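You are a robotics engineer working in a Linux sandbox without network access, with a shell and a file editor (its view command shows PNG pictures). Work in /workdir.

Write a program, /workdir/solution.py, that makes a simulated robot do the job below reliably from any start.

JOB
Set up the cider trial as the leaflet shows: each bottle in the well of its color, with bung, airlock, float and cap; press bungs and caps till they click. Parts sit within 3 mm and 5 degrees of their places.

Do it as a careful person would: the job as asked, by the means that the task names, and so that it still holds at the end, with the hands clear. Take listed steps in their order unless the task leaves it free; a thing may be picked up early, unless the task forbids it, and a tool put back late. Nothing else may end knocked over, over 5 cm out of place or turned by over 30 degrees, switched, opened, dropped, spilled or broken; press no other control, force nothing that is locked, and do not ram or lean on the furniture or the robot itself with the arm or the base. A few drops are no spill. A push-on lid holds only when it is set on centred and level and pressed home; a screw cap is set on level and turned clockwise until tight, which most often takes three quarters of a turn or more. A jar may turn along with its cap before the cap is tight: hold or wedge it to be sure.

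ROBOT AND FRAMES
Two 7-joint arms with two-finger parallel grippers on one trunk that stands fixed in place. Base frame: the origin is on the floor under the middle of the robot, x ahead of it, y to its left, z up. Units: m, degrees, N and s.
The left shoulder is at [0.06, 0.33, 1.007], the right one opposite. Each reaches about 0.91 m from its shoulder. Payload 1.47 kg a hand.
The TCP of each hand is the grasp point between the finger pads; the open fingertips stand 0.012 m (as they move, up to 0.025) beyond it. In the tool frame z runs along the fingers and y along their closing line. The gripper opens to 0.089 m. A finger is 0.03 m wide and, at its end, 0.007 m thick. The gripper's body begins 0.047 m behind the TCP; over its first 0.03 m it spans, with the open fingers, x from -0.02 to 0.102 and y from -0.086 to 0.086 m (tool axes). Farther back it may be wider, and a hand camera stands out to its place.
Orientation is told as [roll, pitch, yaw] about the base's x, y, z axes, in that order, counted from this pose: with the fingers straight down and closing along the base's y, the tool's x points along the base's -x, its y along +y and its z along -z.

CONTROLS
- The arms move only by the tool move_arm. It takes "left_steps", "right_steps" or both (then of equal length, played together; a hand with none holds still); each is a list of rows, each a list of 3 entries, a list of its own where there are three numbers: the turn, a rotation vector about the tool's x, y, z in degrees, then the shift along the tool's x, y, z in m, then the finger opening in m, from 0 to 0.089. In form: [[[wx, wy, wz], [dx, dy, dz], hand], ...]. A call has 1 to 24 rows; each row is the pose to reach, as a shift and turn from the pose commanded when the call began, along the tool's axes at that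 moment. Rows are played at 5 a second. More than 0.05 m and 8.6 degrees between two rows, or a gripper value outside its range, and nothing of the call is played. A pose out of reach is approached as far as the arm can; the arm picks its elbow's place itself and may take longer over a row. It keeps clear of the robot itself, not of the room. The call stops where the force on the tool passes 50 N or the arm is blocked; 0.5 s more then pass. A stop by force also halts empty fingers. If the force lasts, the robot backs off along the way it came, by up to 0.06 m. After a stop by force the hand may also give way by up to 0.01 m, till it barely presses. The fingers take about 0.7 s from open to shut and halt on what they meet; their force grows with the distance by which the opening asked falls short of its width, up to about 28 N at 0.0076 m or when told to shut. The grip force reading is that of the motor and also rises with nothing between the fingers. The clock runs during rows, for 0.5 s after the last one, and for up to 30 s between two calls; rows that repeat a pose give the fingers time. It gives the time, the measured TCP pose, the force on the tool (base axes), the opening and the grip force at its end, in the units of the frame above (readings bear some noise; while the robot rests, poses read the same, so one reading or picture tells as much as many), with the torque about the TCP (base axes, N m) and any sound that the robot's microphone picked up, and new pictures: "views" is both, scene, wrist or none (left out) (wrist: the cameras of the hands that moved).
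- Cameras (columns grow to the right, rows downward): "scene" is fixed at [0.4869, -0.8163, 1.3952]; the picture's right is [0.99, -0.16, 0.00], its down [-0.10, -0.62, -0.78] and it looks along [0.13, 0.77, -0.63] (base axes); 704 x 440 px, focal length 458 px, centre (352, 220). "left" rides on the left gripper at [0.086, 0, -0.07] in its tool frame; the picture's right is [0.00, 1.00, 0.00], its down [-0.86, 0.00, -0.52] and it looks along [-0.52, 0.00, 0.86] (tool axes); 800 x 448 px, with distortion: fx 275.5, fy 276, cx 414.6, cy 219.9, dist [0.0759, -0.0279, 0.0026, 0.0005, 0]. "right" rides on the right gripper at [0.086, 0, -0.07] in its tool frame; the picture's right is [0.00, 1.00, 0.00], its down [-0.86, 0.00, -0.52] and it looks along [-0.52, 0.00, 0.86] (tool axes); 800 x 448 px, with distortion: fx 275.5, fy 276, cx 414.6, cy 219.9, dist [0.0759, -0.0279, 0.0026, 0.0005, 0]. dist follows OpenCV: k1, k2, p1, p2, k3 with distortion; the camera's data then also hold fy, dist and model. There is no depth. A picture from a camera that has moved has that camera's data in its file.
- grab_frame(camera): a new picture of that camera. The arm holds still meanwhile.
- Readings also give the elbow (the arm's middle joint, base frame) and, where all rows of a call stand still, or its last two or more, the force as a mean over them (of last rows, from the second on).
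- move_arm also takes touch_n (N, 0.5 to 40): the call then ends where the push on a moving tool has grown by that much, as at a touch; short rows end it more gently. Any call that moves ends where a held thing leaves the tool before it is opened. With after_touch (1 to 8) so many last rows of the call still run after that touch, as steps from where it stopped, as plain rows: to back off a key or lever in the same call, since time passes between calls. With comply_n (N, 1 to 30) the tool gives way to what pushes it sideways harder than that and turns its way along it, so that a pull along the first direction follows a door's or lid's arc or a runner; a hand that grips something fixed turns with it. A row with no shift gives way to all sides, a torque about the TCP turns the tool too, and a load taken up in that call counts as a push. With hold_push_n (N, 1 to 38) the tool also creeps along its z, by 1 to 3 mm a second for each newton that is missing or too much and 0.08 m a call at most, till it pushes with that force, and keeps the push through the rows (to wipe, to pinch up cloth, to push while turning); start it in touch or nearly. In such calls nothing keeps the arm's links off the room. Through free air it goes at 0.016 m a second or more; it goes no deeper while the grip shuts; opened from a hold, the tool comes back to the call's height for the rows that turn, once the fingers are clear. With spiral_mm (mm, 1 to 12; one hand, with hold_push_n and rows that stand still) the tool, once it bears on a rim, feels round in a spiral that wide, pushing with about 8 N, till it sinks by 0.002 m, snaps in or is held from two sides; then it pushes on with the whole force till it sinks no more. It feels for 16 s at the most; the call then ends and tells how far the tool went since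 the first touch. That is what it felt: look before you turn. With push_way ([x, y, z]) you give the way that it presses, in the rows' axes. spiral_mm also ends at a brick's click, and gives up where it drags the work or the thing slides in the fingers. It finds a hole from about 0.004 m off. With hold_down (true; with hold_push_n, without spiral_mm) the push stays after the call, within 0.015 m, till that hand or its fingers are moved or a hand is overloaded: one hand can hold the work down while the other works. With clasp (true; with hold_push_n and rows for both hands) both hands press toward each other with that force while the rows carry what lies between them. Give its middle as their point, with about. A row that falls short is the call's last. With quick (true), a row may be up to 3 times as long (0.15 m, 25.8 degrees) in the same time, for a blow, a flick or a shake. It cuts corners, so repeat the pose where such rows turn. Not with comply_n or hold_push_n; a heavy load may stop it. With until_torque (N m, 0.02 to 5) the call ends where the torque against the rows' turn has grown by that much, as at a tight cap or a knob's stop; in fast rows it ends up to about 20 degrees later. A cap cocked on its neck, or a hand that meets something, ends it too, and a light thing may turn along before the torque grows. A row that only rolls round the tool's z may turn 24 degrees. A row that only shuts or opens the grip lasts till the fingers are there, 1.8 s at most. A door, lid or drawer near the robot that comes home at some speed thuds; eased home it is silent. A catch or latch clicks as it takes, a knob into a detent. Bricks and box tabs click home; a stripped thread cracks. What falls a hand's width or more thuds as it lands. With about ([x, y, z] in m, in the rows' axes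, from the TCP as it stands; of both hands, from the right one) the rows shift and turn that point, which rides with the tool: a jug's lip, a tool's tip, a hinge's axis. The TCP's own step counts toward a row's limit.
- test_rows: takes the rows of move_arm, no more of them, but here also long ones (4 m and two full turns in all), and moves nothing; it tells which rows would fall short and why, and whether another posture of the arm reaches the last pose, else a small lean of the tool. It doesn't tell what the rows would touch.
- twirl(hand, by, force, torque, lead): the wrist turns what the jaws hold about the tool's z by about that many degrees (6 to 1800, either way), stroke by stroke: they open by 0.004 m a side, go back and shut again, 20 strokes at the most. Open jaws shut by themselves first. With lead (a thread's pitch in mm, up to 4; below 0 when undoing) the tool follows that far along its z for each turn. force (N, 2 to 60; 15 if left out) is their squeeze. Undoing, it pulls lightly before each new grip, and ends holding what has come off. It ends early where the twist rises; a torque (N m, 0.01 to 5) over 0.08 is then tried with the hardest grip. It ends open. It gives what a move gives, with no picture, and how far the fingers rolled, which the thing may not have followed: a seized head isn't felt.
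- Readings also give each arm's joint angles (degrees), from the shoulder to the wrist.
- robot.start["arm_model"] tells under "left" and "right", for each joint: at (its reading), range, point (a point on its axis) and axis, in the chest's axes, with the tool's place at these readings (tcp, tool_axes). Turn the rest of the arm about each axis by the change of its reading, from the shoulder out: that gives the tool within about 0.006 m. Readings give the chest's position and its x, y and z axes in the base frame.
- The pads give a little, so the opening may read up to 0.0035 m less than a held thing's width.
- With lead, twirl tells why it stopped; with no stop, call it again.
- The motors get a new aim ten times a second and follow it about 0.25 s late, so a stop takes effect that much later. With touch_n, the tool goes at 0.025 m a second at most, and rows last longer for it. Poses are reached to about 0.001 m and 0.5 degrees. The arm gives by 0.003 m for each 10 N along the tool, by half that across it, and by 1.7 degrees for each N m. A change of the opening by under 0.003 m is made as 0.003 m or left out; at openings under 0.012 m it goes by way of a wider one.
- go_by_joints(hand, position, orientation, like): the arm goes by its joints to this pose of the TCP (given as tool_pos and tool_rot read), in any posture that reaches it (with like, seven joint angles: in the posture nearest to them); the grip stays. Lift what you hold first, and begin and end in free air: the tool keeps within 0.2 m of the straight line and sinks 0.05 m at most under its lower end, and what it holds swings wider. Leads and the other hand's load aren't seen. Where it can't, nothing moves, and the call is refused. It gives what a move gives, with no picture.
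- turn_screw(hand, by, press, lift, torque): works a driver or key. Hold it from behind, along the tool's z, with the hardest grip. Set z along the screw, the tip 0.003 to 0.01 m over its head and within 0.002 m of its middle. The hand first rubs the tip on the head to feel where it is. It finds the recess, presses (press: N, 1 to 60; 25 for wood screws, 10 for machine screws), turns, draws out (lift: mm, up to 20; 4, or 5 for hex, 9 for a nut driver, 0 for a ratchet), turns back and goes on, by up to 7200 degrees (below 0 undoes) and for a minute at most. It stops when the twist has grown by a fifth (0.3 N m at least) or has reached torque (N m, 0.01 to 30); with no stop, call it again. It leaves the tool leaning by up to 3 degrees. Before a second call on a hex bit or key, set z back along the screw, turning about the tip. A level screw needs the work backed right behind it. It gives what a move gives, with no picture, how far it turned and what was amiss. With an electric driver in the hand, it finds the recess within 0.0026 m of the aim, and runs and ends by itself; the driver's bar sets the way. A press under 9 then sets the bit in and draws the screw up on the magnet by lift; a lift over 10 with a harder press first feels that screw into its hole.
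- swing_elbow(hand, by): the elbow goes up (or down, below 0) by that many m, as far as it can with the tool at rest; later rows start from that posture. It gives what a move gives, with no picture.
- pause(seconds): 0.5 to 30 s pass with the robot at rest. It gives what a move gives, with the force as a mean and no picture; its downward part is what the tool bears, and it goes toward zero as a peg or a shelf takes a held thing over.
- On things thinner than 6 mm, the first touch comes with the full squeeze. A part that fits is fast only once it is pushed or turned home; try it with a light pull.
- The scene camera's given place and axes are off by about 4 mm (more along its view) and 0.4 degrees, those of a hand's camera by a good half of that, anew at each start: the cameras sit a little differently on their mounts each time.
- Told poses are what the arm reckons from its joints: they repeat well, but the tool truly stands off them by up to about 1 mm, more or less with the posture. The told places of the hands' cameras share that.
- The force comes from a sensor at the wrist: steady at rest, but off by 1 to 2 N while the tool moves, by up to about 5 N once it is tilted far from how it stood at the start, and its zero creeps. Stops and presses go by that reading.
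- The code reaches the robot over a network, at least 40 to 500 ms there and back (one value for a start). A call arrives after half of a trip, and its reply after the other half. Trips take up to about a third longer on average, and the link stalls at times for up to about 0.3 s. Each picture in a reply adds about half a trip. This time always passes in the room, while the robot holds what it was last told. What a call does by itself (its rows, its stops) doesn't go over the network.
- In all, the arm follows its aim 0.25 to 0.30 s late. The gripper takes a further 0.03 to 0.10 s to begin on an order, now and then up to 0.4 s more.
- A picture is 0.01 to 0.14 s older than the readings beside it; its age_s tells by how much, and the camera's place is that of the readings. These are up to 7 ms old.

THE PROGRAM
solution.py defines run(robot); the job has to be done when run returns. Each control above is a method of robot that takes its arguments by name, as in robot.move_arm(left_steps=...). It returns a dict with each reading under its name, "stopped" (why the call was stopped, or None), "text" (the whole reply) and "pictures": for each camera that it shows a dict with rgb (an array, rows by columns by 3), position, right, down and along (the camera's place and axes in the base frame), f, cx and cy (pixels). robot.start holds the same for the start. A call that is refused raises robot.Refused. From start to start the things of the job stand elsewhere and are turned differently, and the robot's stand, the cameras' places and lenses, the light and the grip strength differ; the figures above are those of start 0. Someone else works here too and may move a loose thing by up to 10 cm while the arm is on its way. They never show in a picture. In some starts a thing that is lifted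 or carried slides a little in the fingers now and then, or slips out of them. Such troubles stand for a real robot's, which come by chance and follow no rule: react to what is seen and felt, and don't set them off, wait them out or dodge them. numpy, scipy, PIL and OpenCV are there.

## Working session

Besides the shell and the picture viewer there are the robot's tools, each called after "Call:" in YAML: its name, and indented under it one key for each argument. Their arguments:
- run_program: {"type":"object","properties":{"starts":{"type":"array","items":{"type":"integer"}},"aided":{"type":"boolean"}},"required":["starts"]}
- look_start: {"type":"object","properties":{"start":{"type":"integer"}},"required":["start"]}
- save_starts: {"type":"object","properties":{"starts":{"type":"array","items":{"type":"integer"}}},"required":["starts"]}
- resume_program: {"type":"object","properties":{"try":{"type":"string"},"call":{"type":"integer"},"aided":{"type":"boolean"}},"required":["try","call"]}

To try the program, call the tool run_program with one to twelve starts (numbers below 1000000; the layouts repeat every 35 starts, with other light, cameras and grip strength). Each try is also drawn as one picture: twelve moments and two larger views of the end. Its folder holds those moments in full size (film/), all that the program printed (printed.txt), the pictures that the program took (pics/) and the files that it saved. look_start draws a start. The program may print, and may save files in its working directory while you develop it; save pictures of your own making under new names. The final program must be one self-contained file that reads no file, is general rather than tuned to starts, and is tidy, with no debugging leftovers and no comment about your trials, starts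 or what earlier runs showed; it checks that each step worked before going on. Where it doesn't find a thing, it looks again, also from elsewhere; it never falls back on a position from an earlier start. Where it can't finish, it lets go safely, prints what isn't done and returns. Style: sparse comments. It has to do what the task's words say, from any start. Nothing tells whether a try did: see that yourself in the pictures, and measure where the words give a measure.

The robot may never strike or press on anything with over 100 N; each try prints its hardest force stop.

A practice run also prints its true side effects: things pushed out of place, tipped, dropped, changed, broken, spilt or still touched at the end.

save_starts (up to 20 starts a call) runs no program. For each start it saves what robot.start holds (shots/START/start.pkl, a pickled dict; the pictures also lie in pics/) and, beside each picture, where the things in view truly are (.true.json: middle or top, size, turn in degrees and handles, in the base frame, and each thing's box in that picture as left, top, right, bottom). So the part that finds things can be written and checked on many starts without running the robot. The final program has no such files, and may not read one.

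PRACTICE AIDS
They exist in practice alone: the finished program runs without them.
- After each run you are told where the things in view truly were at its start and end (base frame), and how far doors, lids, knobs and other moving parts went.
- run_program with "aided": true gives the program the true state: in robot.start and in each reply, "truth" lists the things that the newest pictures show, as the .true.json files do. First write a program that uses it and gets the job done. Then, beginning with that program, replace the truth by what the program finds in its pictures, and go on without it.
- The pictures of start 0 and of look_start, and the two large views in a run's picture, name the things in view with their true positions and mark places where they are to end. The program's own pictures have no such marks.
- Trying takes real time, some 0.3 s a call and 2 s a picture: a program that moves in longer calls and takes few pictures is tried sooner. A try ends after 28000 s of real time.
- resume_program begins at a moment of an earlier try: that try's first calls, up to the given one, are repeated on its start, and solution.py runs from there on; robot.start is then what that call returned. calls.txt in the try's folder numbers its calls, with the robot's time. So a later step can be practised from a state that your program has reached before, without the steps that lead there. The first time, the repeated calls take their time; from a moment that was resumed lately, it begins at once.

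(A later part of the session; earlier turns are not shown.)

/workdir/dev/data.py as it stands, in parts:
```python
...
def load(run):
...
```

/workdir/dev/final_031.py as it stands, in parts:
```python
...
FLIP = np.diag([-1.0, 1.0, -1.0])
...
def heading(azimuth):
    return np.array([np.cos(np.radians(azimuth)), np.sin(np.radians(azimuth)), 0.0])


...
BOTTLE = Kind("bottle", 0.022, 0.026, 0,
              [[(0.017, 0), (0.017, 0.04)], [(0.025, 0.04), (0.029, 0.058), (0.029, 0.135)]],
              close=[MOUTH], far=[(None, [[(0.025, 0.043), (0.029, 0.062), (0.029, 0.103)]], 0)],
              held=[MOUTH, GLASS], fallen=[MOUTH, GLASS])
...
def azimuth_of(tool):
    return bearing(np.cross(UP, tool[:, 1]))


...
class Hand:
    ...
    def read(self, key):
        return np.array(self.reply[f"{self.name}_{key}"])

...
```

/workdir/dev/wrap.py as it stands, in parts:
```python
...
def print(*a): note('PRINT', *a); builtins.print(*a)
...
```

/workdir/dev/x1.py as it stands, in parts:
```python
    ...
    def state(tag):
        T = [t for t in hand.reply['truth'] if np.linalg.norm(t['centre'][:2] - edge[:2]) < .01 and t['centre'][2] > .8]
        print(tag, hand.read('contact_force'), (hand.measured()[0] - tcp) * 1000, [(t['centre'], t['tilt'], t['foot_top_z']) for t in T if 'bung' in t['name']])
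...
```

Call:
run_program:
  starts: [134,905377]
  aided: true

```text
start 134: the program ran to its end; ended at 946 s after 439 calls; force stops 0; side effects: none; picture: runs/033_start134/film.png
truly, at the start (base frame, m): soapstone block middle [0.73, -0.072, 0.757], turned -101.0 degrees; red label bottle middle [0.7, 0.355, 0.815], turned -94.0 degrees; airlock middle [0.597, -0.284, 0.789], turned -97.0 degrees; airlock float middle [0.59, -0.349, 0.769], turned -97.0 degrees; yellow label bottle middle [0.79, 0.349, 0.815], turned -94.0 degrees; airlock middle [0.687, -0.295, 0.789], turned -97.0 degrees; airlock float middle [0.679, -0.359, 0.769], turned -97.0 degrees; green label bottle middle [0.61, 0.362, 0.815], turned -94.0 degrees; airlock middle [0.776, -0.305, 0.789], turned -97.0 degrees; airlock float middle [0.769, -0.37, 0.769], turned -97.0 degrees; rubber bung middle [0.603, 0.267, 0.762], turned -94.0 degrees; dust cap middle [0.582, -0.414, 0.754], turned -97.0 degrees; rubber bung middle [0.693, 0.261, 0.762], turned -94.0 degrees; dust cap middle [0.671, -0.425, 0.754], turned -97.0 degrees; rubber bung middle [0.783, 0.254, 0.762], turned -94.0 degrees; dust cap middle [0.761, -0.436, 0.754], turned -97.0 degrees
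truly, at the end (base frame, m): soapstone block middle [0.73, -0.072, 0.757], turned -101.0 degrees; red label bottle middle [0.747, 0.011, 0.816], turned -122.0 degrees; airlock middle [0.747, 0.011, 0.911], turned -76.0 degrees; airlock float middle [0.746, 0.012, 0.92], turned -75.0 degrees; yellow label bottle middle [0.731, -0.072, 0.816], turned -127.0 degrees; airlock middle [0.73, -0.071, 0.912], turned -82.0 degrees; airlock float middle [0.731, -0.071, 0.92], turned -78.0 degrees; green label bottle middle [0.714, -0.155, 0.816], turned -136.0 degrees; airlock middle [0.714, -0.155, 0.911], turned -85.0 degrees; airlock float middle [0.714, -0.154, 0.92], turned -84.0 degrees; rubber bung middle [0.714, -0.155, 0.882], turned -119.0 degrees; dust cap middle [0.747, 0.011, 0.949], turned -113.0 degrees; rubber bung middle [0.731, -0.072, 0.882], turned -109.0 degrees; dust cap middle [0.73, -0.071, 0.949], turned -68.0 degrees; rubber bung middle [0.747, 0.011, 0.882], turned -113.0 degrees; dust cap middle [0.714, -0.155, 0.949], turned -73.0 degrees
The bung: it slipped out of the fingers.
The cap: it is not where it was.

start 905377: the program ran to its end; ended at 763 s after 409 calls; force stops 0; side effects: none; picture: runs/033_start905377/film.png
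truly, at the start (base frame, m): soapstone block middle [0.714, -0.046, 0.757], turned -78.0 degrees; red label bottle middle [0.705, 0.353, 0.815], turned -102.0 degrees; airlock middle [0.588, -0.281, 0.789], turned -92.0 degrees; airlock float middle [0.585, -0.346, 0.769], turned -92.0 degrees; yellow label bottle middle [0.793, 0.334, 0.815], turned -102.0 degrees; airlock middle [0.678, -0.285, 0.789], turned -92.0 degrees; airlock float middle [0.675, -0.35, 0.769], turned -92.0 degrees; green label bottle middle [0.617, 0.372, 0.815], turned -102.0 degrees; airlock middle [0.768, -0.289, 0.789], turned -92.0 degrees; airlock float middle [0.765, -0.354, 0.769], turned -92.0 degrees; rubber bung middle [0.597, 0.279, 0.762], turned -102.0 degrees; dust cap middle [0.583, -0.412, 0.754], turned -92.0 degrees; rubber bung middle [0.685, 0.26, 0.762], turned -102.0 degrees; dust cap middle [0.673, -0.416, 0.754], turned -92.0 degrees; rubber bung middle [0.773, 0.241, 0.762], turned -102.0 degrees; dust cap middle [0.763, -0.419, 0.754], turned -92.0 degrees
truly, at the end (base frame, m): soapstone block middle [0.714, -0.046, 0.757], turned -78.0 degrees; red label bottle middle [0.696, 0.037, 0.816], turned -129.0 degrees; airlock middle [0.696, 0.037, 0.911], turned -68.0 degrees; airlock float middle [0.695, 0.038, 0.92], turned -64.0 degrees; yellow label bottle middle [0.715, -0.047, 0.816], turned -132.0 degrees; airlock middle [0.715, -0.047, 0.911], turned -74.0 degrees; airlock float middle [0.715, -0.045, 0.92], turned -69.0 degrees; green label bottle middle [0.732, -0.13, 0.816], turned -141.0 degrees; airlock middle [0.732, -0.13, 0.911], turned -80.0 degrees; airlock float middle [0.732, -0.129, 0.92], turned -75.0 degrees; rubber bung middle [0.732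, -0.13, 0.882], turned -133.0 degrees; dust cap middle [0.696, 0.037, 0.949], turned -54.0 degrees; rubber bung middle [0.715, -0.047, 0.882], turned -126.0 degrees; dust cap middle [0.715, -0.047, 0.949], turned -61.0 degrees; rubber bung middle [0.696, 0.037, 0.882], turned -120.0 degrees; dust cap middle [0.732, -0.13, 0.949], turned -69.0 degrees
```

```bash
cd /workdir; cat > solution.py <<'E'
import pickle
def run(robot):
    r = robot.grab_frame(camera="left")
    s = robot.start
    print(s["left_tool_pos"], s["left_tool_rot"], s["left_finger_gap"], s["left_contact_force"], s["left_torque"])
    print([(t["centre"], t["tilt"], t["foot_top_z"]) for t in r["truth"] if "bottle" in t["name"]])
    pickle.dump((dict(s), dict(r)), open("state.pkl", "wb"))
E
sed -n 18,100p runs/032_start905377/calls.txt | awk '{printf "%s:%s:%s ", $1,$2,substr($4,1,1)}'; echo; python - <<'E'
import json,glob,numpy as np
for f in sorted(glob.glob('/workdir/runs/032_start905377/pics/*_left.json'))[4:26]:
    j=json.load(open(f));print(f[-13:-10],np.round(j['position'],3),np.round(j['along'],2),end=' | ')
print(j.keys())
E
```

```text
18:41.4:g 19:43.0:m 20:43.1:g 21:45.5:m 22:45.6:g 23:47.3:m 24:48.9:m 25:50.6:m 26:53.6:m 27:55.0:m 28:56.8:m 29:58.5:m 30:58.6:g 31:60.3:m 32:60.4:g 33:62.8:m 34:62.8:g 35:64.5:m 36:69.9:m 37:75.4:m 38:78.0:m 39:78.0:g 40:82.2:m 41:87.0:m 42:89.4:m 43:91.2:m 44:92.9:m 45:92.9:g 46:94.6:m 47:94.7:g 48:100.4:m 49:101.8:m 50:101.9:g 51:103.6:m 52:103.6:g 53:106.1:m 54:106.1:g 55:107.8:m 56:113.2:m 57:118.6:m 58:119.8:m 59:119.9:g 60:124.0:m 61:125.2:m 62:126.4:m 63:131.2:m 64:133.8:m 65:135.6:m 66:137.3:m 67:137.4:g 68:139.1:m 69:139.1:g 70:144.7:m 71:144.8:g 72:146.5:m 73:146.6:g 74:148.9:m 75:149.0:g 76:150.7:m 77:156.1:m 78:159.9:m 79:160.0:g 80:164.0:m 81:168.8:m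 82:171.3:m 83:173.3:m 84:174.9:m 85:175.0:g 86:176.7:m 87:176.7:g 88:181.3:m 89:181.4:g 90:183.1:m 91:183.1:g 92:185.1:m 93:185.2:g 94:186.8:m 95:192.3:m 96:197.7:m 97:198.5:m 98:198.6:g 99:203.0:m 100:206.4:m 
023 [0.616 0.373 1.054] [-0.02 -0.01 -1.  ] | 025 [0.655 0.373 1.026] [-0.03 -0.01 -1.  ] | 027 [0.655 0.373 0.994] [-0.02  0.   -1.  ] | 037 [0.614 0.355 1.053] [-0.02 -0.01 -1.  ] | 040 [0.652 0.356 1.026] [-0.02 -0.01 -1.  ] | 042 [0.653 0.355 0.993] [-0.02  0.   -1.  ] | 050 [ 0.719 -0.122  1.039] [-0.02  0.01 -1.  ] | 058 [ 0.718 -0.151  1.034] [-0.02  0.01 -1.  ] | 061 [ 0.746 -0.111  1.034] [-0.02  0.01 -1.  ] | 065 [0.793 0.334 1.054] [-0.02  0.   -1.  ] | 067 [0.83  0.333 1.026] [-0.02 -0.   -1.  ] | 070 [0.831 0.332 0.994] [-0.02  0.   -1.  ] | 077 [ 0.699 -0.038  1.042] [-0.02  0.01 -1.  ] | 087 [ 0.701 -0.069  1.033] [-0.01  0.01 -1.  ] | 089 [ 0.726 -0.026  1.034] [-0.01  0.01 -1.  ] | 092 [0.704 0.351 1.053] [-0.02 -0.   -1.  ] | 094 [0.743 0.352 1.024] [-0.02  0.   -1.  ] | 096 [0.742 0.352 0.993] [-0.01 -0.   -1.  ] | 101 [0.68  0.043 1.041] [-0.01  0.01 -1.  ] | 108 [0.686 0.013 1.034] [-0.02  0.01 -1.  ] | 110 [0.708 0.058 1.034] [-0.02  0.01 -1.  ] | 113 [0.596 0.278 0.943] [-0.02 -0.   -1.  ] | dict_keys(['position', 'right', 'down', 'along', 'f', 'cx', 'cy', 'fy', 'dist', 'model', 'age_s'])
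```

Call:
resume_program:
  try: "032_start134"
  call: 70
  aided: true

```text
start 134: the program ran to its end; ended at 172 s after 1 calls; force stops 0; side effects: trial bottle0 is still touched; picture: runs/034_start134/film.png
truly, at the start (base frame, m): soapstone block middle [0.73, -0.072, 0.757], turned -101.0 degrees; red label bottle middle [0.7, 0.355, 0.815], turned -94.0 degrees; airlock middle [0.597, -0.284, 0.789], turned -97.0 degrees; airlock float middle [0.59, -0.349, 0.769], turned -97.0 degrees; yellow label bottle middle [0.79, 0.349, 0.815], turned -94.0 degrees; airlock middle [0.687, -0.295, 0.789], turned -97.0 degrees; airlock float middle [0.679, -0.359, 0.769], turned -97.0 degrees; green label bottle middle [0.61, 0.362, 0.815], turned -94.0 degrees; airlock middle [0.776, -0.305, 0.789], turned -97.0 degrees; airlock float middle [0.769, -0.37, 0.769], turned -97.0 degrees; rubber bung middle [0.603, 0.267, 0.762], turned -94.0 degrees; dust cap middle [0.582, -0.414, 0.754], turned -97.0 degrees; rubber bung middle [0.693, 0.261, 0.762], turned -94.0 degrees; dust cap middle [0.671, -0.425, 0.754], turned -97.0 degrees; rubber bung middle [0.783, 0.254, 0.762], turned -94.0 degrees; dust cap middle [0.761, -0.436, 0.754], turned -97.0 degrees
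truly, at the end (base frame, m): soapstone block middle [0.73, -0.072, 0.757], turned -101.0 degrees; red label bottle middle [0.699, 0.039, 0.85], turned -122.0 degrees; airlock middle [0.597, -0.284, 0.789], turned -97.0 degrees; airlock float middle [0.59, -0.349, 0.769], turned -97.0 degrees; yellow label bottle middle [0.73, -0.072, 0.816], turned -127.0 degrees; airlock middle [0.687, -0.295, 0.789], turned -97.0 degrees; airlock float middle [0.679, -0.359, 0.769], turned -97.0 degrees; green label bottle middle [0.714, -0.156, 0.816], turned -135.0 degrees; airlock middle [0.776, -0.305, 0.789], turned -97.0 degrees; airlock float middle [0.769, -0.37, 0.769], turned -97.0 degrees; rubber bung middle [0.603, 0.267, 0.762], turned -94.0 degrees; dust cap middle [0.582, -0.414, 0.754], turned -97.0 degrees; rubber bung middle [0.693, 0.26, 0.762], turned -95.0 degrees; dust cap middle [0.671, -0.425, 0.754], turned -97.0 degrees; rubber bung middle [0.783, 0.254, 0.762], turned -94.0 degrees; dust cap middle [0.761, -0.436, 0.754], turned -97.0 degrees
[0.6947, 0.0347, 0.9372] [0.2, 29.8, 155.5] 0.0339 [-0.2, -0.2, -3.5] [0.03, 0.03, 0.03]
[([0.699, 0.039, 0.85], 5, [0.779, 0.92]), ([0.73, -0.072, 0.816], 0, [0.749, 0.884]), ([0.714, -0.156, 0.816], 0, [0.749, 0.884])]
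```

```bash
cd /workdir/dev; cp final_031.py ../solution.py
cat > t44.py <<'E'
from lg import *
import os
for r in sorted(glob.glob('/workdir/runs/0*')):
    if not os.path.exists(r+'/log.pkl') or not os.path.exists(r+'/out.txt'): continue
    txt=open(r+'/out.txt').read()
    try: G=pickle.load(open(r+'/log.pkl','rb'))
    except Exception: continue
    tilts=[]
    for i,e in enumerate(G):
        if 'time_s' not in e: continue
        tag=e.get('tag','')
        if 'left the tool' in (e.get('stopped') or ''):
            j=i
            while G[j-1].get('tag')==tag: j-=1
            h=max(('left','right'),key=lambda h:np.linalg.norm(np.array(e[h+'_tool_pos'])-G[j-1][h+'_tool_pos']))
            d=np.array(e[h+'_tool_pos'])-G[j-1][h+'_tool_pos'];s=''
            if e.get('truth') and 'bottle' in tag: s=[(t['centre'],t['tilt']) for t in G[i+1]['truth'] if 'bottle' in t['name'] and np.linalg.norm(np.array(t['centre'][:2])-e[h+'_tool_pos'][:2])<.07]
            print(r[-12:],tag,'dt %.1f'%(e['time_s']-G[j-1]['time_s']),'d %.0f dz %.0f'%(1000*np.linalg.norm(d[:2]),1000*d[2]),s)
        if tag=='insert bottle' and e.get('truth') and e['call']=='grab_frame':
            h=list(e['pics'])[0];p=np.array(e[h+'_tool_pos']);t=min((t for t in e['truth'] if 'bottle' in t['name']),key=lambda t:np.linalg.norm(p-t['centre']))
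            R=Rotation.from_euler('xyz',e[h+'_tool_rot'],degrees=True).as_matrix()@FLIP
            if t['tilt']>=2: print('    ',r[-12:],e['time_s'],'bottle tilt',t['tilt'],'fwd %.0f side %.0f'%(1000*(t['centre']-p)@heading(azimuth_of(R)),1000*(t['centre']-p)@R[:,1]))
E
python t44.py
```

```text
Traceback (most recent call last):
  File "/workdir/dev/t44.py", line 15, in <module>
    h=max(('left','right'),key=lambda h:np.linalg.norm(np.array(e[h+'_tool_pos'])-G[j-1][h+'_tool_pos']))
  File "/workdir/dev/t44.py", line 15, in <lambda>
    h=max(('left','right'),key=lambda h:np.linalg.norm(np.array(e[h+'_tool_pos'])-G[j-1][h+'_tool_pos']))
                                                                                  ~~~~~~^^^^^^^^^^^^^^^
KeyError: 'left_tool_pos'
```

```bash
cd /workdir; ls; ls dev; cat dev/build.sh; wc -l dev/v2.py dev/v3.py dev/m2.py solution.py
```

```text
dev
pics
runs
shots
solution.py
start0
tab.py
aid1.py
base0.py
base1.py
build.sh
cal.pkl
cal.py
cal2.py
cal3.py
cam.py
col.py
core.py
data.py
ed.py
ev.py
ev.sh
ev2.py
fin.py
final_031.py
hook_drop.py
hook_nat.py
kin.py
lg.py
m1.py
m2.py
m2_026.py
m2_027.py
m2_030.py
m2_c2.py
m2_old.py
mont.py
proto.py
recal.py
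rz.py
show.py
slips.py
sol_aided.py
t1.py
t10.py
t11.py
t12.py
t13.py
t14.py
t15.py
t16.py
t17.py
t18.py
t19.py
t2.py
t20.py
t21.py
t22.py
t23.py
t24.py
t25.py
t26.py
t27.py
t28.py
t29.py
t3.py
t30.py
t31.py
t32.py
t33.py
t34.py
t35.py
t36.py
t37.py
t38.py
t39.py
t4.py
t40.py
t41.py
t42.py
t43.py
t44.py
t5.py
t6.py
t6b.py
t7.py
t8.py
t9.py
v1.py
v2.py
v2_026.py
v2_030.py
v2_c2.py
v2_old.py
v3.py
v3_026.py
v3_030.py
v3_c2.py
v3_old.py
why.py
wrap.py
x1.py
#!/bin/bash
# build.sh [dev [hook.py]] -> /workdir/solution.py
cd /workdir/dev
cat v2.py v3.py m2.py > core.py
if [ "$1" = dev ]; then cat core.py wrap.py $2 > ../solution.py; else cp core.py ../solution.py; fi
python -m pyflakes ../solution.py 2>/dev/null; python -c "import ast;ast.parse(open('/workdir/solution.py').read())"
   549 dev/v2.py
    75 dev/v3.py
   882 dev/m2.py
  1506 solution.py
  3012 total
```

```bash
cd /workdir/dev; cat m2.py | sed -n 1,520p
```

```text
OPEN = 0.089
SPARE = 0.022
BOARD = 0.008
SLACK = 0.015
GENTLE, STEEP = 52, 68
SHIFTED = "it has shifted in the fingers"
PRESSING_EDGE = np.array([-0.015, 0, fingertip(0.0)])


class Trouble(Exception):
    """A step did not go as planned."""


class Impasse(Trouble):
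    """The same, where trying again is unlikely to help."""


def hand_points(gap):
    """Points on the fingers, the gripper's body, the camera and the wrist, in the tool frame."""
    tip, half = fingertip(gap), gap / 2
    blocks = [((-0.015, 0.015), (half, half + 0.008), (tip - 0.012, tip)),
              ((-0.015, 0.015), (half, half + 0.012), (tip - 0.045, tip - 0.012)),
              ((-0.017, 0.017), (half, half + 0.042), (-0.075, tip - 0.05)),
              ((-0.02, 0.102), (0, 0.035), (-0.077, -0.047)),
              ((-0.058, 0.11), (0, 0.04), (-0.12, -0.082)),
              ((-0.04, 0.04), (0, 0.04), (-0.2, -0.13)),
              ((-0.115, 0.045), (0, 0.055), (-0.28, -0.21))]
    points = np.concatenate([box(*(np.linspace(a, b, 2 + int((b - a) / 0.014)) for a, b in block)) for block in blocks])
    return np.concatenate([points, points * [1, -1, 1]])


def azimuth_of(tool):
    return bearing(np.cross(UP, tool[:, 1]))


def hold_tilt(part, tool):
    """The tilt at which the hand holds this part upright."""
    x, _, z = part.axis @ tool
    return np.degrees(np.arctan2(x, -z))


def mountable(part, tool, steepest=STEEP):
    return 15 < hold_tilt(part, tool) < steepest and abs(part.axis @ tool[:, 1]) < 0.3


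class Grasp:
    """A way to take a part, with the fingers closing across it or, if it lies, on its ends."""

    def __init__(self, part, azimuth, tilt, spare):
        kind, self.azimuth, self.tilt, self.spare, self.width = part.kind, azimuth, tilt, spare, part.kind.width
        if standing(part):
            self.tool = lean(part.axis * np.sign(part.axis[2])) @ aim(azimuth, tilt)
        else:
            quarters = round(wrap(azimuth - bearing(part.axis)) / 90)
            self.tool = aim(bearing(part.axis) + 90 * quarters, tilt)
            self.width = kind.height if quarters % 2 else kind.width
        self.gap = min(self.width + spare, OPEN)
        level = part.bottom() + 0.0025
        if mountable(part, self.tool):
            down, slant, below = -part.axis, hold_tilt(part, self.tool), kind.grip / 2
            centre = part.top + down * below
        else:
            down, slant = -UP, tilt
            centre = part.body if self.width == kind.width else part.middle
            if standing(part):
                centre = np.r_[centre[:2], max(level, part.middle[2] - 0.012) + 0.005]
            below = 0.005 if standing(part) else min(centre[2] - level, 0.013, 0.6 * spare)
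        side = 1 if slant >= 0 else -1
        behind = side * min(below * np.tan(np.radians(45 - abs(slant))), 0.015)
        corner = centre + down * below - behind * np.cross(self.tool[:, 1], down)
        self.tcp = corner - self.tool @ [-0.015 * side, 0, fingertip(self.width)]
        too_low = level - 0.0005 - self.tcp[2] - fingers_lowest(self.tool, self.width)
        self.tcp += max(too_low, 0) * (UP + down * [1, 1, 0])

    def renewed(self, part):
        return Grasp(part, self.azimuth, self.tilt, self.spare)

    def held(self, part):
        """The part in the tool's frame, once the fingers have centred it."""
        axis, middle = part.axis @ self.tool, (part.middle - self.tcp) @ self.tool
        axis = unit(axis * [1, 0, 1]) if abs(axis[1]) < 0.5 else np.array([0, np.sign(axis[1]), 0])
        return Part(part.kind, middle * [1, 0, 1] + axis * part.kind.height / 2, axis)


def carried(held, tcp, tool):
    return Part(held.kind, tcp + tool @ held.top, tool @ held.axis)


def fingers_lowest(tool, gap):
    return (box([-0.015, 0.015], [0], [fingertip(gap)]) @ tool[2]).min()


class Hand:
    """One arm. tcp and tool follow the pose last commanded, from which the rows of a move count."""

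    def __init__(self, robot, name):
        self.robot, self.name, self.reply = robot, name, robot.start
        self.side = 1 if name == "left" else -1
        self.shoulder = np.array(robot.start["chest position"]) + [0.06, 0.33 * self.side, 0]
        self.tcp, self.tool = self.measured()
        self.gap, self.load, self.width, self.clicked = OPEN, None, 0.0, False
        self.mount, self.gains = np.zeros(6), np.ones(3)
        self.failed = []

    def read(self, key):
        return np.array(self.reply[f"{self.name}_{key}"])

    def measured(self):
        return self.read("tool_pos"), Rotation.from_euler("xyz", self.read("tool_rot"), degrees=True).as_matrix() @ FLIP

    def sync(self):
        self.tcp, self.tool = self.measured()

    def shuns(self, azimuth):
        """How often a move from about this side has failed with the part in work."""
        return sum(abs(wrap(azimuth - before)) < 25 for before in self.failed)

    def radial(self, point):
        return bearing(point - self.shoulder)

    def slack(self, tcp, tool):
        """How far within the arm's reach a pose lies."""
        x, y, z = (tcp - self.shoulder) @ tool - [0, 0, 0.247]
        return 0.6488 - np.hypot(z, np.hypot(x, y) - 0.076)

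    def reaches(self, tcp, tool, rise=0.0):
        return (abs(wrap(azimuth_of(tool) - self.radial(tcp))) < 116
                and min(self.slack(tcp, tool), self.slack(tcp + rise * UP, tool)) > SLACK)

    def call(self, control, **arguments):
        try:
            reply = getattr(self.robot, control)(**arguments)
        except self.robot.Refused:
            raise Trouble("the robot refused a move")
        self.clicked |= "snap" in str(reply.get("heard"))
        return reply

    def unfold(self):
        """Brings the arm into its working posture, with the elbow up and the camera on top."""
        orientation = Rotation.from_matrix(aim(0, 30) @ FLIP).as_euler("xyz", degrees=True).tolist()
        for x, y, z in ((0.52, 0.42, 1.12), (0.58, 0.33, 1.1), (0.5, 0.25, 1.1), (0.6, 0.45, 1.15)):
            with contextlib.suppress(Trouble):
                self.reply = self.call("go_by_joints", hand=self.name, position=[x, y * self.side, z],
                                       orientation=orientation, like=[0, 0, 0, 130, 0, 0, 0])
                break
        self.sync()

    def twisted(self):
        return np.abs(self.read("joint angles")[::2]).max() > 85

    def play(self, poses, **options):
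        """One call through these poses. True if it ran to its end."""
        rows = [[Rotation.from_matrix(self.tool.T @ tool).as_rotvec(degrees=True).tolist(),
                 ((tcp - self.tcp) @ self.tool).tolist(), float(self.gap)] for tcp, tool in poses]
        self.reply = self.call("move_arm", **{self.name + "_steps": rows}, views="none", **options)
        stopped = self.reply["stopped"]
        self.tcp, self.tool = self.measured() if stopped or "hold_push_n" in options else poses[-1]
        if self.load and self.read("finger_gap") < self.width - 0.004:
            self.load, self.gap = None, self.width + 0.01
            raise Trouble("it slipped out of the fingers")
        return not stopped

    def follow(self, poses, speed, rest=2, **options):
        """Moves through these poses, by at most speed a row. True if nothing stopped it."""
        rows, last = [], (self.tcp, self.tool)
        for k, (tcp, tool) in enumerate(poses):
            shift, spin = tcp - last[0], Rotation.from_matrix(last[1].T @ tool).as_rotvec()
            length = max(np.linalg.norm(shift) / speed, np.linalg.norm(spin) / np.radians(7))
            if length > 0.4 or k == len(poses) - 1:
                count = int(length) + 1
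                rows += [(last[0] + shift * i / count, last[1] @ turn(spin * i / count)) for i in range(1, count + 1)]
                last = (tcp, tool)
        rows += [last] * rest
        return all(self.play(rows[k:k + 24], **options) for k in range(0, len(rows), 24))

    def go(self, tcp, speed=0.015, **options):
        return self.follow([(tcp, self.tool)], speed, **options)

    def glide(self, poses, speed, within=0.002, **options):
        """A move through free air, which has to arrive."""
        goal, axes = poses[-1]
        for _ in range(3):
            done = self.follow(poses, speed, **options)
            self.sync()
            miss = max(np.linalg.norm(self.tcp - goal), 0.08 * np.abs(self.tool - axes).max())
            if not done or not within < miss < 0.02:
                break
            poses, speed = poses[-1:], 0.01
        if not done or miss > 0.005:
            self.failed.append(azimuth_of(axes))
            raise Trouble("the arm did not get through")

    def shift(self, by, speed=0.015):
        self.glide([(self.tcp + by, self.tool)], speed)

    def push(self, firm):
        """Presses down with the fingertips' edge kept on one vertical, till it has clicked and the push is firm."""
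        free, back, after = self.read("contact_force"), -heading(self.radial(self.tcp)), 0
        start = self.tcp + self.tool @ PRESSING_EDGE
        for step in range(15):
            force, (tcp, tool) = self.read("contact_force") - free, self.measured()
            after += self.clicked
            if after and (force[2] > firm or after > 2 and force[2] > 8):
                return
            sideways = force * [0.0002, 0.0003, 0] + (start - tcp - tool @ PRESSING_EDGE) * [1, 1, 0]
            if not self.go(self.tcp + sideways - 0.004 * UP + 0.0006 * (step > 0) * back, 0.0022, rest=1):
                break
        if not self.clicked:
            way = unit(0.2 * back - UP) @ self.tool
            self.play([(self.tcp, self.tool)] * 14, hold_push_n=38, push_way=way.tolist())

    def even_out(self, top):
        """Presses all round the middle of a part's top, to take out any lean that is left."""
        tool = self.tool
        for off in (120, -120, 0):
            tcp = top + 0.008 * heading(self.radial(top) + off) - tool @ PRESSING_EDGE
            self.glide([(tcp + 0.004 * UP, tool)], 0.01)
            self.go(tcp - 0.014 * UP, 0.0015, touch_n=18)
            self.glide([(tcp + 0.008 * UP, tool)], 0.01)

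    def set_gap(self, gap):
        self.gap = gap
        self.play([(self.tcp, self.tool)] * 3)

    def let_go(self, gap):
        self.load = None
        self.set_gap(gap)

    def look(self):
        picture = self.call("grab_frame", camera=self.name)["pictures"][self.name]
        return View(picture, *self.measured(), self.read("finger_gap"), self.mount, self.gains)

    def adjust(self, views, table):
        """Sets the camera's white balance by the table top and its mount by the open fingers."""
        wood = colours_at(views[-1], box(np.arange(0.55, 0.85, 0.01), np.arange(-0.22, 0.22, 0.01), [table]))
        self.gains = np.array([180, 143, 93]) / np.median(wood[(wood[:, 0] > 1.3 * wood[:, 2]) & (wood[:, 0] > 50)], 0)
        self.mount = calibrate([self.renew(view) for view in views])[0]
        return [self.renew(view) for view in views]

    def renew(self, view):
        return View(view.lens, view.tcp, view.tool, view.gap, self.mount, self.gains)


def cells(points):
    index = np.rint((points[..., :2] - GRID[0, 0, :2]) / STEP).astype(int)
    return np.clip(index[..., 0], 0, GRID.shape[0] - 1), np.clip(index[..., 1], 0, GRID.shape[1] - 1)


def raise_ground(ground, points):
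    mask = np.zeros(ground.shape, np.uint8)
    cv2.fillConvexPoly(mask, cv2.convexHull(np.int32(np.column_stack(cells(points)[::-1]))), 1)
    np.maximum(ground, mask * np.float32(points[:, 2].max()), out=ground)


def widen(ground, margin, how=cv2.MORPH_DILATE):
    return cv2.morphologyEx(ground, how, np.uint8(disc(margin) > 0.4))


def patches(mask, radius):
    """The convex hulls of those patches of a mask that are wider than a disc."""
    solid = widen(widen(np.uint8(mask), 0.01, cv2.MORPH_CLOSE), radius, cv2.MORPH_OPEN)
    count, labels = cv2.connectedComponents(solid)
    hulls = np.zeros(mask.shape, np.float32)
    for label in range(1, count):
        raise_ground(hulls, GRID[labels == label] + UP)
    return hulls


def depth_inside(mask):
    return cv2.distanceTransform(np.uint8(mask), cv2.DIST_L2, 5) * STEP


def overlap(ground, points, tcp, tool):
    """How far these points of the tool frame would lie under the ground's surface."""
    points = tcp + points @ tool.T
    return (ground[cells(points)] - points[:, 2]).max()


class Site:
    """A well and the parts that stand in it so far."""

    def __init__(self, colour, mouth):
        self.colour, self.mouth, self.parts = colour, mouth, []

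    def base(self):
        """The part that takes the next one; the cap goes onto the airlock, like the float."""
        return self.parts[min(len(self.parts), 3) - 1]

    def seat(self):
        return self.base().top if self.parts else self.mouth

    def home(self, kind):
        return Part(kind, self.seat() + (kind.height - kind.sink) * UP)


class Job:
    def __init__(self, robot):
        self.robot = robot
        self.hands = [Hand(robot, "left"), Hand(robot, "right")]
        self.active = self.hands[0]
        self.table = 0.74
        self.fixed = np.full(GRID.shape[:2], self.table + 0.16, np.float32)
        self.loose, self.sites, self.troubles = [], [], []

    # Moving

    def known(self):
        return self.loose + [part for site in self.sites for part in site.parts]

    def ground(self, margin=0.0, without=()):
        """The height of everything known, with each thing grown sideways by the margin."""
        ground = self.fixed.copy()
        if self.sites:
            raise_ground(ground, block_corners(self.block))
        for part in self.known():
            if part not in without:
                for piece in part.pieces():
                    raise_ground(ground, piece)
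        return widen(ground, margin) if margin else ground

    def use(self, hand):
        if self.active is not hand:
            self.park(self.active)
        self.active = hand

    def park(self, hand):
        """Takes the hand up and aside, where a twisted arm has room to unfold."""
        tcp = np.array([0.5, 0.48 * hand.side, 1.1])
        try:
            self.travel(hand, tcp, aim(hand.radial(tcp), 30))
        except Trouble:
            if hand.tcp[2] < 1.02:
                raise
            return hand.unfold()
        if hand.twisted():
            hand.unfold()

    def travel(self, hand, goal, tool):
        """Goes to a pose over all that stands between; a load is kept as low as that allows."""
        ends = [azimuth_of(hand.tool), azimuth_of(tool)]
        first, last = (turn(np.radians(-azimuth) * UP) @ axes for azimuth, axes in zip(ends, (hand.tool, tool)))
        spin = Rotation.from_matrix(first.T @ last).as_rotvec()
        length = apart(goal, hand.tcp) + 0.12 * (np.radians(abs(ends[1] - ends[0])) + np.linalg.norm(spin))
        points = hand_points(hand.width if hand.load else max(hand.gap, hand.read("finger_gap")))
        if hand.load:
            points = np.concatenate([points, hand.load.points()])
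        margin = 0.011 if hand.load else 0.02
        ground, poses = self.ground(margin + 0.003), []
        shares = np.linspace(0, 1, int(length / 0.01) + 2)
        for share in shares:
            tcp = hand.tcp + share * (goal - hand.tcp)
            axes = turn(np.radians(np.interp(share, [0, 1], ends)) * UP) @ first @ turn(share * spin)
            if hand.load:
                tcp[2] = min(hand.tcp[2], goal[2])
            if 0 < share < 1 and not (hand.load and hand.load.kind is BOTTLE):
                leans = (axes @ turn([0, np.radians(by), 0]) for by in sorted(range(-60, 61, 2), key=abs))
                axes = next((leant for leant in leans if hand.slack(tcp, leant) > SLACK / 2), axes)
            poses.append((tcp + max(overlap(ground, points, tcp, axes) + margin, 0) * UP, axes))
        heights = np.array([tcp[2] for tcp, _ in poses])
        heights[[0, -1]] = np.maximum(heights[[0, -1]], [hand.tcp[2], goal[2]])
        heights = (heights - 1.5 * length * np.abs(shares[:, None] - shares)).max(1)
        heights = np.minimum(np.maximum.accumulate(heights), np.maximum.accumulate(heights[::-1])[::-1])
        poses = [(np.r_[tcp[:2], z], axes) for (tcp, axes), z in zip(poses, heights)]
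        hand.glide(poses[:1] * 2 + poses + [(goal, tool)], 0.02 if hand.load else 0.04)

    def overlook(self, hand, point, height=0.17):
        """A picture from above the point, or from as near to there as the arm gets."""
        self.use(hand)
        if hand.twisted():
            self.park(hand)
        ground, points, azimuth = self.ground(0.015), hand_points(OPEN), hand.radial(point)
        for back, tilt in itertools.product(np.arange(0, 0.6, 0.02), (30, 35, 40, 45, 50)):
            tool = aim(azimuth, tilt)
            tcp = point + height * UP - back * heading(azimuth) - tool @ [0.086, 0, -0.07]
            tcp = tcp + max(overlap(ground, points, tcp, tool) + 0.02, 0) * UP
            if hand.reaches(tcp, tool):
                break
        hand.gap = OPEN
        self.travel(hand, tcp, tool)
        return hand.look()

    def nearest_hand(self, point):
        return min(self.hands, key=lambda hand: apart(hand.shoulder, point) - 0.08 * (hand is self.active))

    # Finding things

    def survey(self):
        for hand in self.hands:
            hand.unfold()
        views = []
        for hand in self.hands[::-1]:
            self.use(hand)
            taken = []
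            for x, y, z in ((0.58, 0.33, 1.05), (0.66, 0.2, 1.0), (0.62, 0.05, 1.0)):
                tcp = np.array([x, y * hand.side, z])
                self.travel(hand, tcp, aim(hand.radial(tcp), 45))
                taken.append(hand.look())
            views += hand.adjust(taken, self.table)
        for y in (0.0, 0.3, -0.3, 0.15, -0.15, 0.5, -0.5, None):
            if self.take_stock(views) or y is None:
                break
            point = np.array([0.72, y, self.table])
            views.append(self.overlook(self.nearest_hand(point), point, 0.35))
        if not self.sites:
            raise Trouble("the block was not found")
        self.map_table(views)

    def take_stock(self, views):
        """Finds the block and the parts. True if all are there."""
        block, quality = find_block(views, self.table + BLOCK_SIZE[2])
        if quality < 0.5:
            return False
        self.table, loose = block[2] - BLOCK_SIZE[2], []
        for kind in (BOTTLE, BUNG, CAP, AIRLOCK, FLOAT):
            loose += find_standing(kind, views, self.table + BOARD, loose)[:3]
        self.block, self.loose = block, loose
        self.sites = [Site(colour, None) for colour in well_tints(views, block)]
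        self.move_block(block)
        bottles = [part for part in loose if part.kind is BOTTLE]
        for bottle in bottles:
            bottle.colour = label_tint(views, bottle.top, [other.top for other in bottles if other is not bottle])
        return len(loose) == 15 and all(np.linalg.norm(thing.colour) > 0.15 for thing in bottles + self.sites)

    def move_block(self, block):
        block[3] -= np.pi * round((block[3] - self.block[3]) / np.pi)
        origin, axes = block_pose(block)
        for site, mouth in zip(self.sites, origin + WELLS @ axes.T):
            for part in site.parts:
                part.top = part.top + mouth - site.mouth
            site.mouth = mouth
        self.block = block

    def map_table(self, views):
        """Marks the bare table top, the boards under the parts, the airlocks' rack and what stands behind."""
        tops = np.array([part.top for part in self.loose] + [self.block[:3]])
        block = np.zeros(GRID.shape[:2], np.float32)
        raise_ground(block, block_corners(self.block, 0.012))
        wood = np.max([np.prod(layer(view, "wood", self.table), axis=0) for view in views], axis=0)
        bare = cv2.blur(wood, (3, 3)) > 0.5
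        near = np.min([apart(GRID, part.top) for part in self.loose], axis=0, initial=1) < 0.07
        board = patches(near & ~bare & (block == 0), 0.012) > 0
        self.floors = [(bare | (block > 0)) & ~board & (GRID[..., 0] > tops[:, 0].min() - 0.05), board]
        self.fixed = np.float32(self.table + BOARD * board)
        row = [part.top for part in self.loose if part.kind is AIRLOCK]
        if len(row) > 1:
            along = unit(max((a - b for a, b in itertools.combinations(row, 2)), key=np.linalg.norm) * [1, 1, 0])
            ends = box([-0.032, 0.032], [-0.016, 0.016], [-0.055]) @ [along, np.cross(UP, along), UP]
            raise_ground(self.fixed, np.concatenate([top + ends for top in row]))
        behind = (GRID[..., 0] > tops[:, 0].max() + 0.04) & (np.abs(GRID[..., 1]) < 0.56)
        inside = depth_inside(widen(patches(behind & ~bare & ~board & (block == 0), 0.022), 0.015))
        self.fixed = np.maximum(self.fixed, (inside > 0) * (self.table + np.minimum(0.06 + 1.7 * inside, 0.3)))

    def look_past(self, point, height):
        """A picture from above the point with the known parts left out."""
        view = self.overlook(self.nearest_hand(point), point, height)
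        for part in self.known():
            for piece in part.pieces():
                view.hide(piece)
        return view

    def search(self, part):
        """Finds a part that has moved or fallen."""
        best, likeliest = 0.42, None
        for found, score in self.sightings(part):
            if score > best:
                best, likeliest = score, found
            if best > 0.58:
                break
        if not likeliest:
            raise Impasse("it was not found")
        part.move(likeliest)
        self.loose.append(part)

    def sightings(self, part):
        """Things that may be the part, as (pose, score), from close by at first and then from all over the table."""
        kind, views, tried = part.kind, [], []
        start = np.r_[np.clip(self.active.tcp[0], 0.62, 0.8), self.active.tcp[1], self.table]
        sweep = box([0.6, 0.8], np.arange(-0.6, 0.61, 0.2), [self.table])
        ground = self.ground(without=self.known())
        possible = (widen(np.uint8(self.floors[0] | self.floors[1]), 0.02) > 0) & (ground < self.table + 0.05)
        possible &= np.min([apart(GRID, hand.shoulder) for hand in self.hands], axis=0) < 0.83
        if kind in (AIRLOCK, FLOAT):
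            possible &= np.abs(ground - self.block[2]) > 1e-5
        for point in [start + [0, -0.07, 0], start + [0, 0.07, 0], *sorted(sweep, key=lambda p: apart(p, start))]:
            views = views[-3:] + [self.look_past(point, 0.32)]
            if len(views) < 2:
                continue
            raised = ground + (0.05 if kind is BOTTLE else 0.013)
            places = [(part.body, part.bottom())] * (not tried)
            places += [(place, ground[cells(place)])
                       for _, place in spots(views, kind.name, min(kind.width / 2, 0.015), [raised], 4, possible)]
            guesses = [identify(kind, views, place, [floor]) for place, floor in places
                       if all(apart(place, other) > 0.02 for other in tried)]
            for guess, score in sorted(guesses, key=lambda g: -g[1])[:2]:
                if score > 0.35 and all(apart(guess.body, other) > 0.01 for other in tried):
                    tried.append(guess.body)
                    yield self.examine(guess)

    def examine(self, guess):
        """Tells from close pictures how a part lies."""
        top = guess.summit()
        azimuth = self.nearest_hand(top).radial(top)
        views = [self.look_past(top + reach * heading(azimuth + off), 0.17)
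                 for off, reach in ((180, 0.08), (75, 0.09), (-75, 0.09))]
        floors = self.table + np.array([0.002, 0.012, 0.023, 0.034])
        part, score = identify(guess.kind, views, guess.body, floors, (0, -25, 25))
        if score > 0.42 and part.kind in (FLOAT, CAP) and not standing(part):
            for end in (part, part.flipped()):
                views.append(self.look_past(end.top + 0.085 * heading(bearing(end.axis)), 0.135))
            part = measure(part, views, part.kind.fallen, 0, 0.002, 0.05)[0]
        return right_way_round(part, views), score

    # Planning

    def grasps(self, hand, part, grounds):
        """The grasps that this hand can reach and has room for, amply or barely, best first, as (cost, grasp)."""
        radial, bottom = hand.radial(part.middle), part.bottom()
        grounds = [np.where(ground < bottom + 0.005, np.minimum(ground, bottom), ground) for ground in grounds]
```

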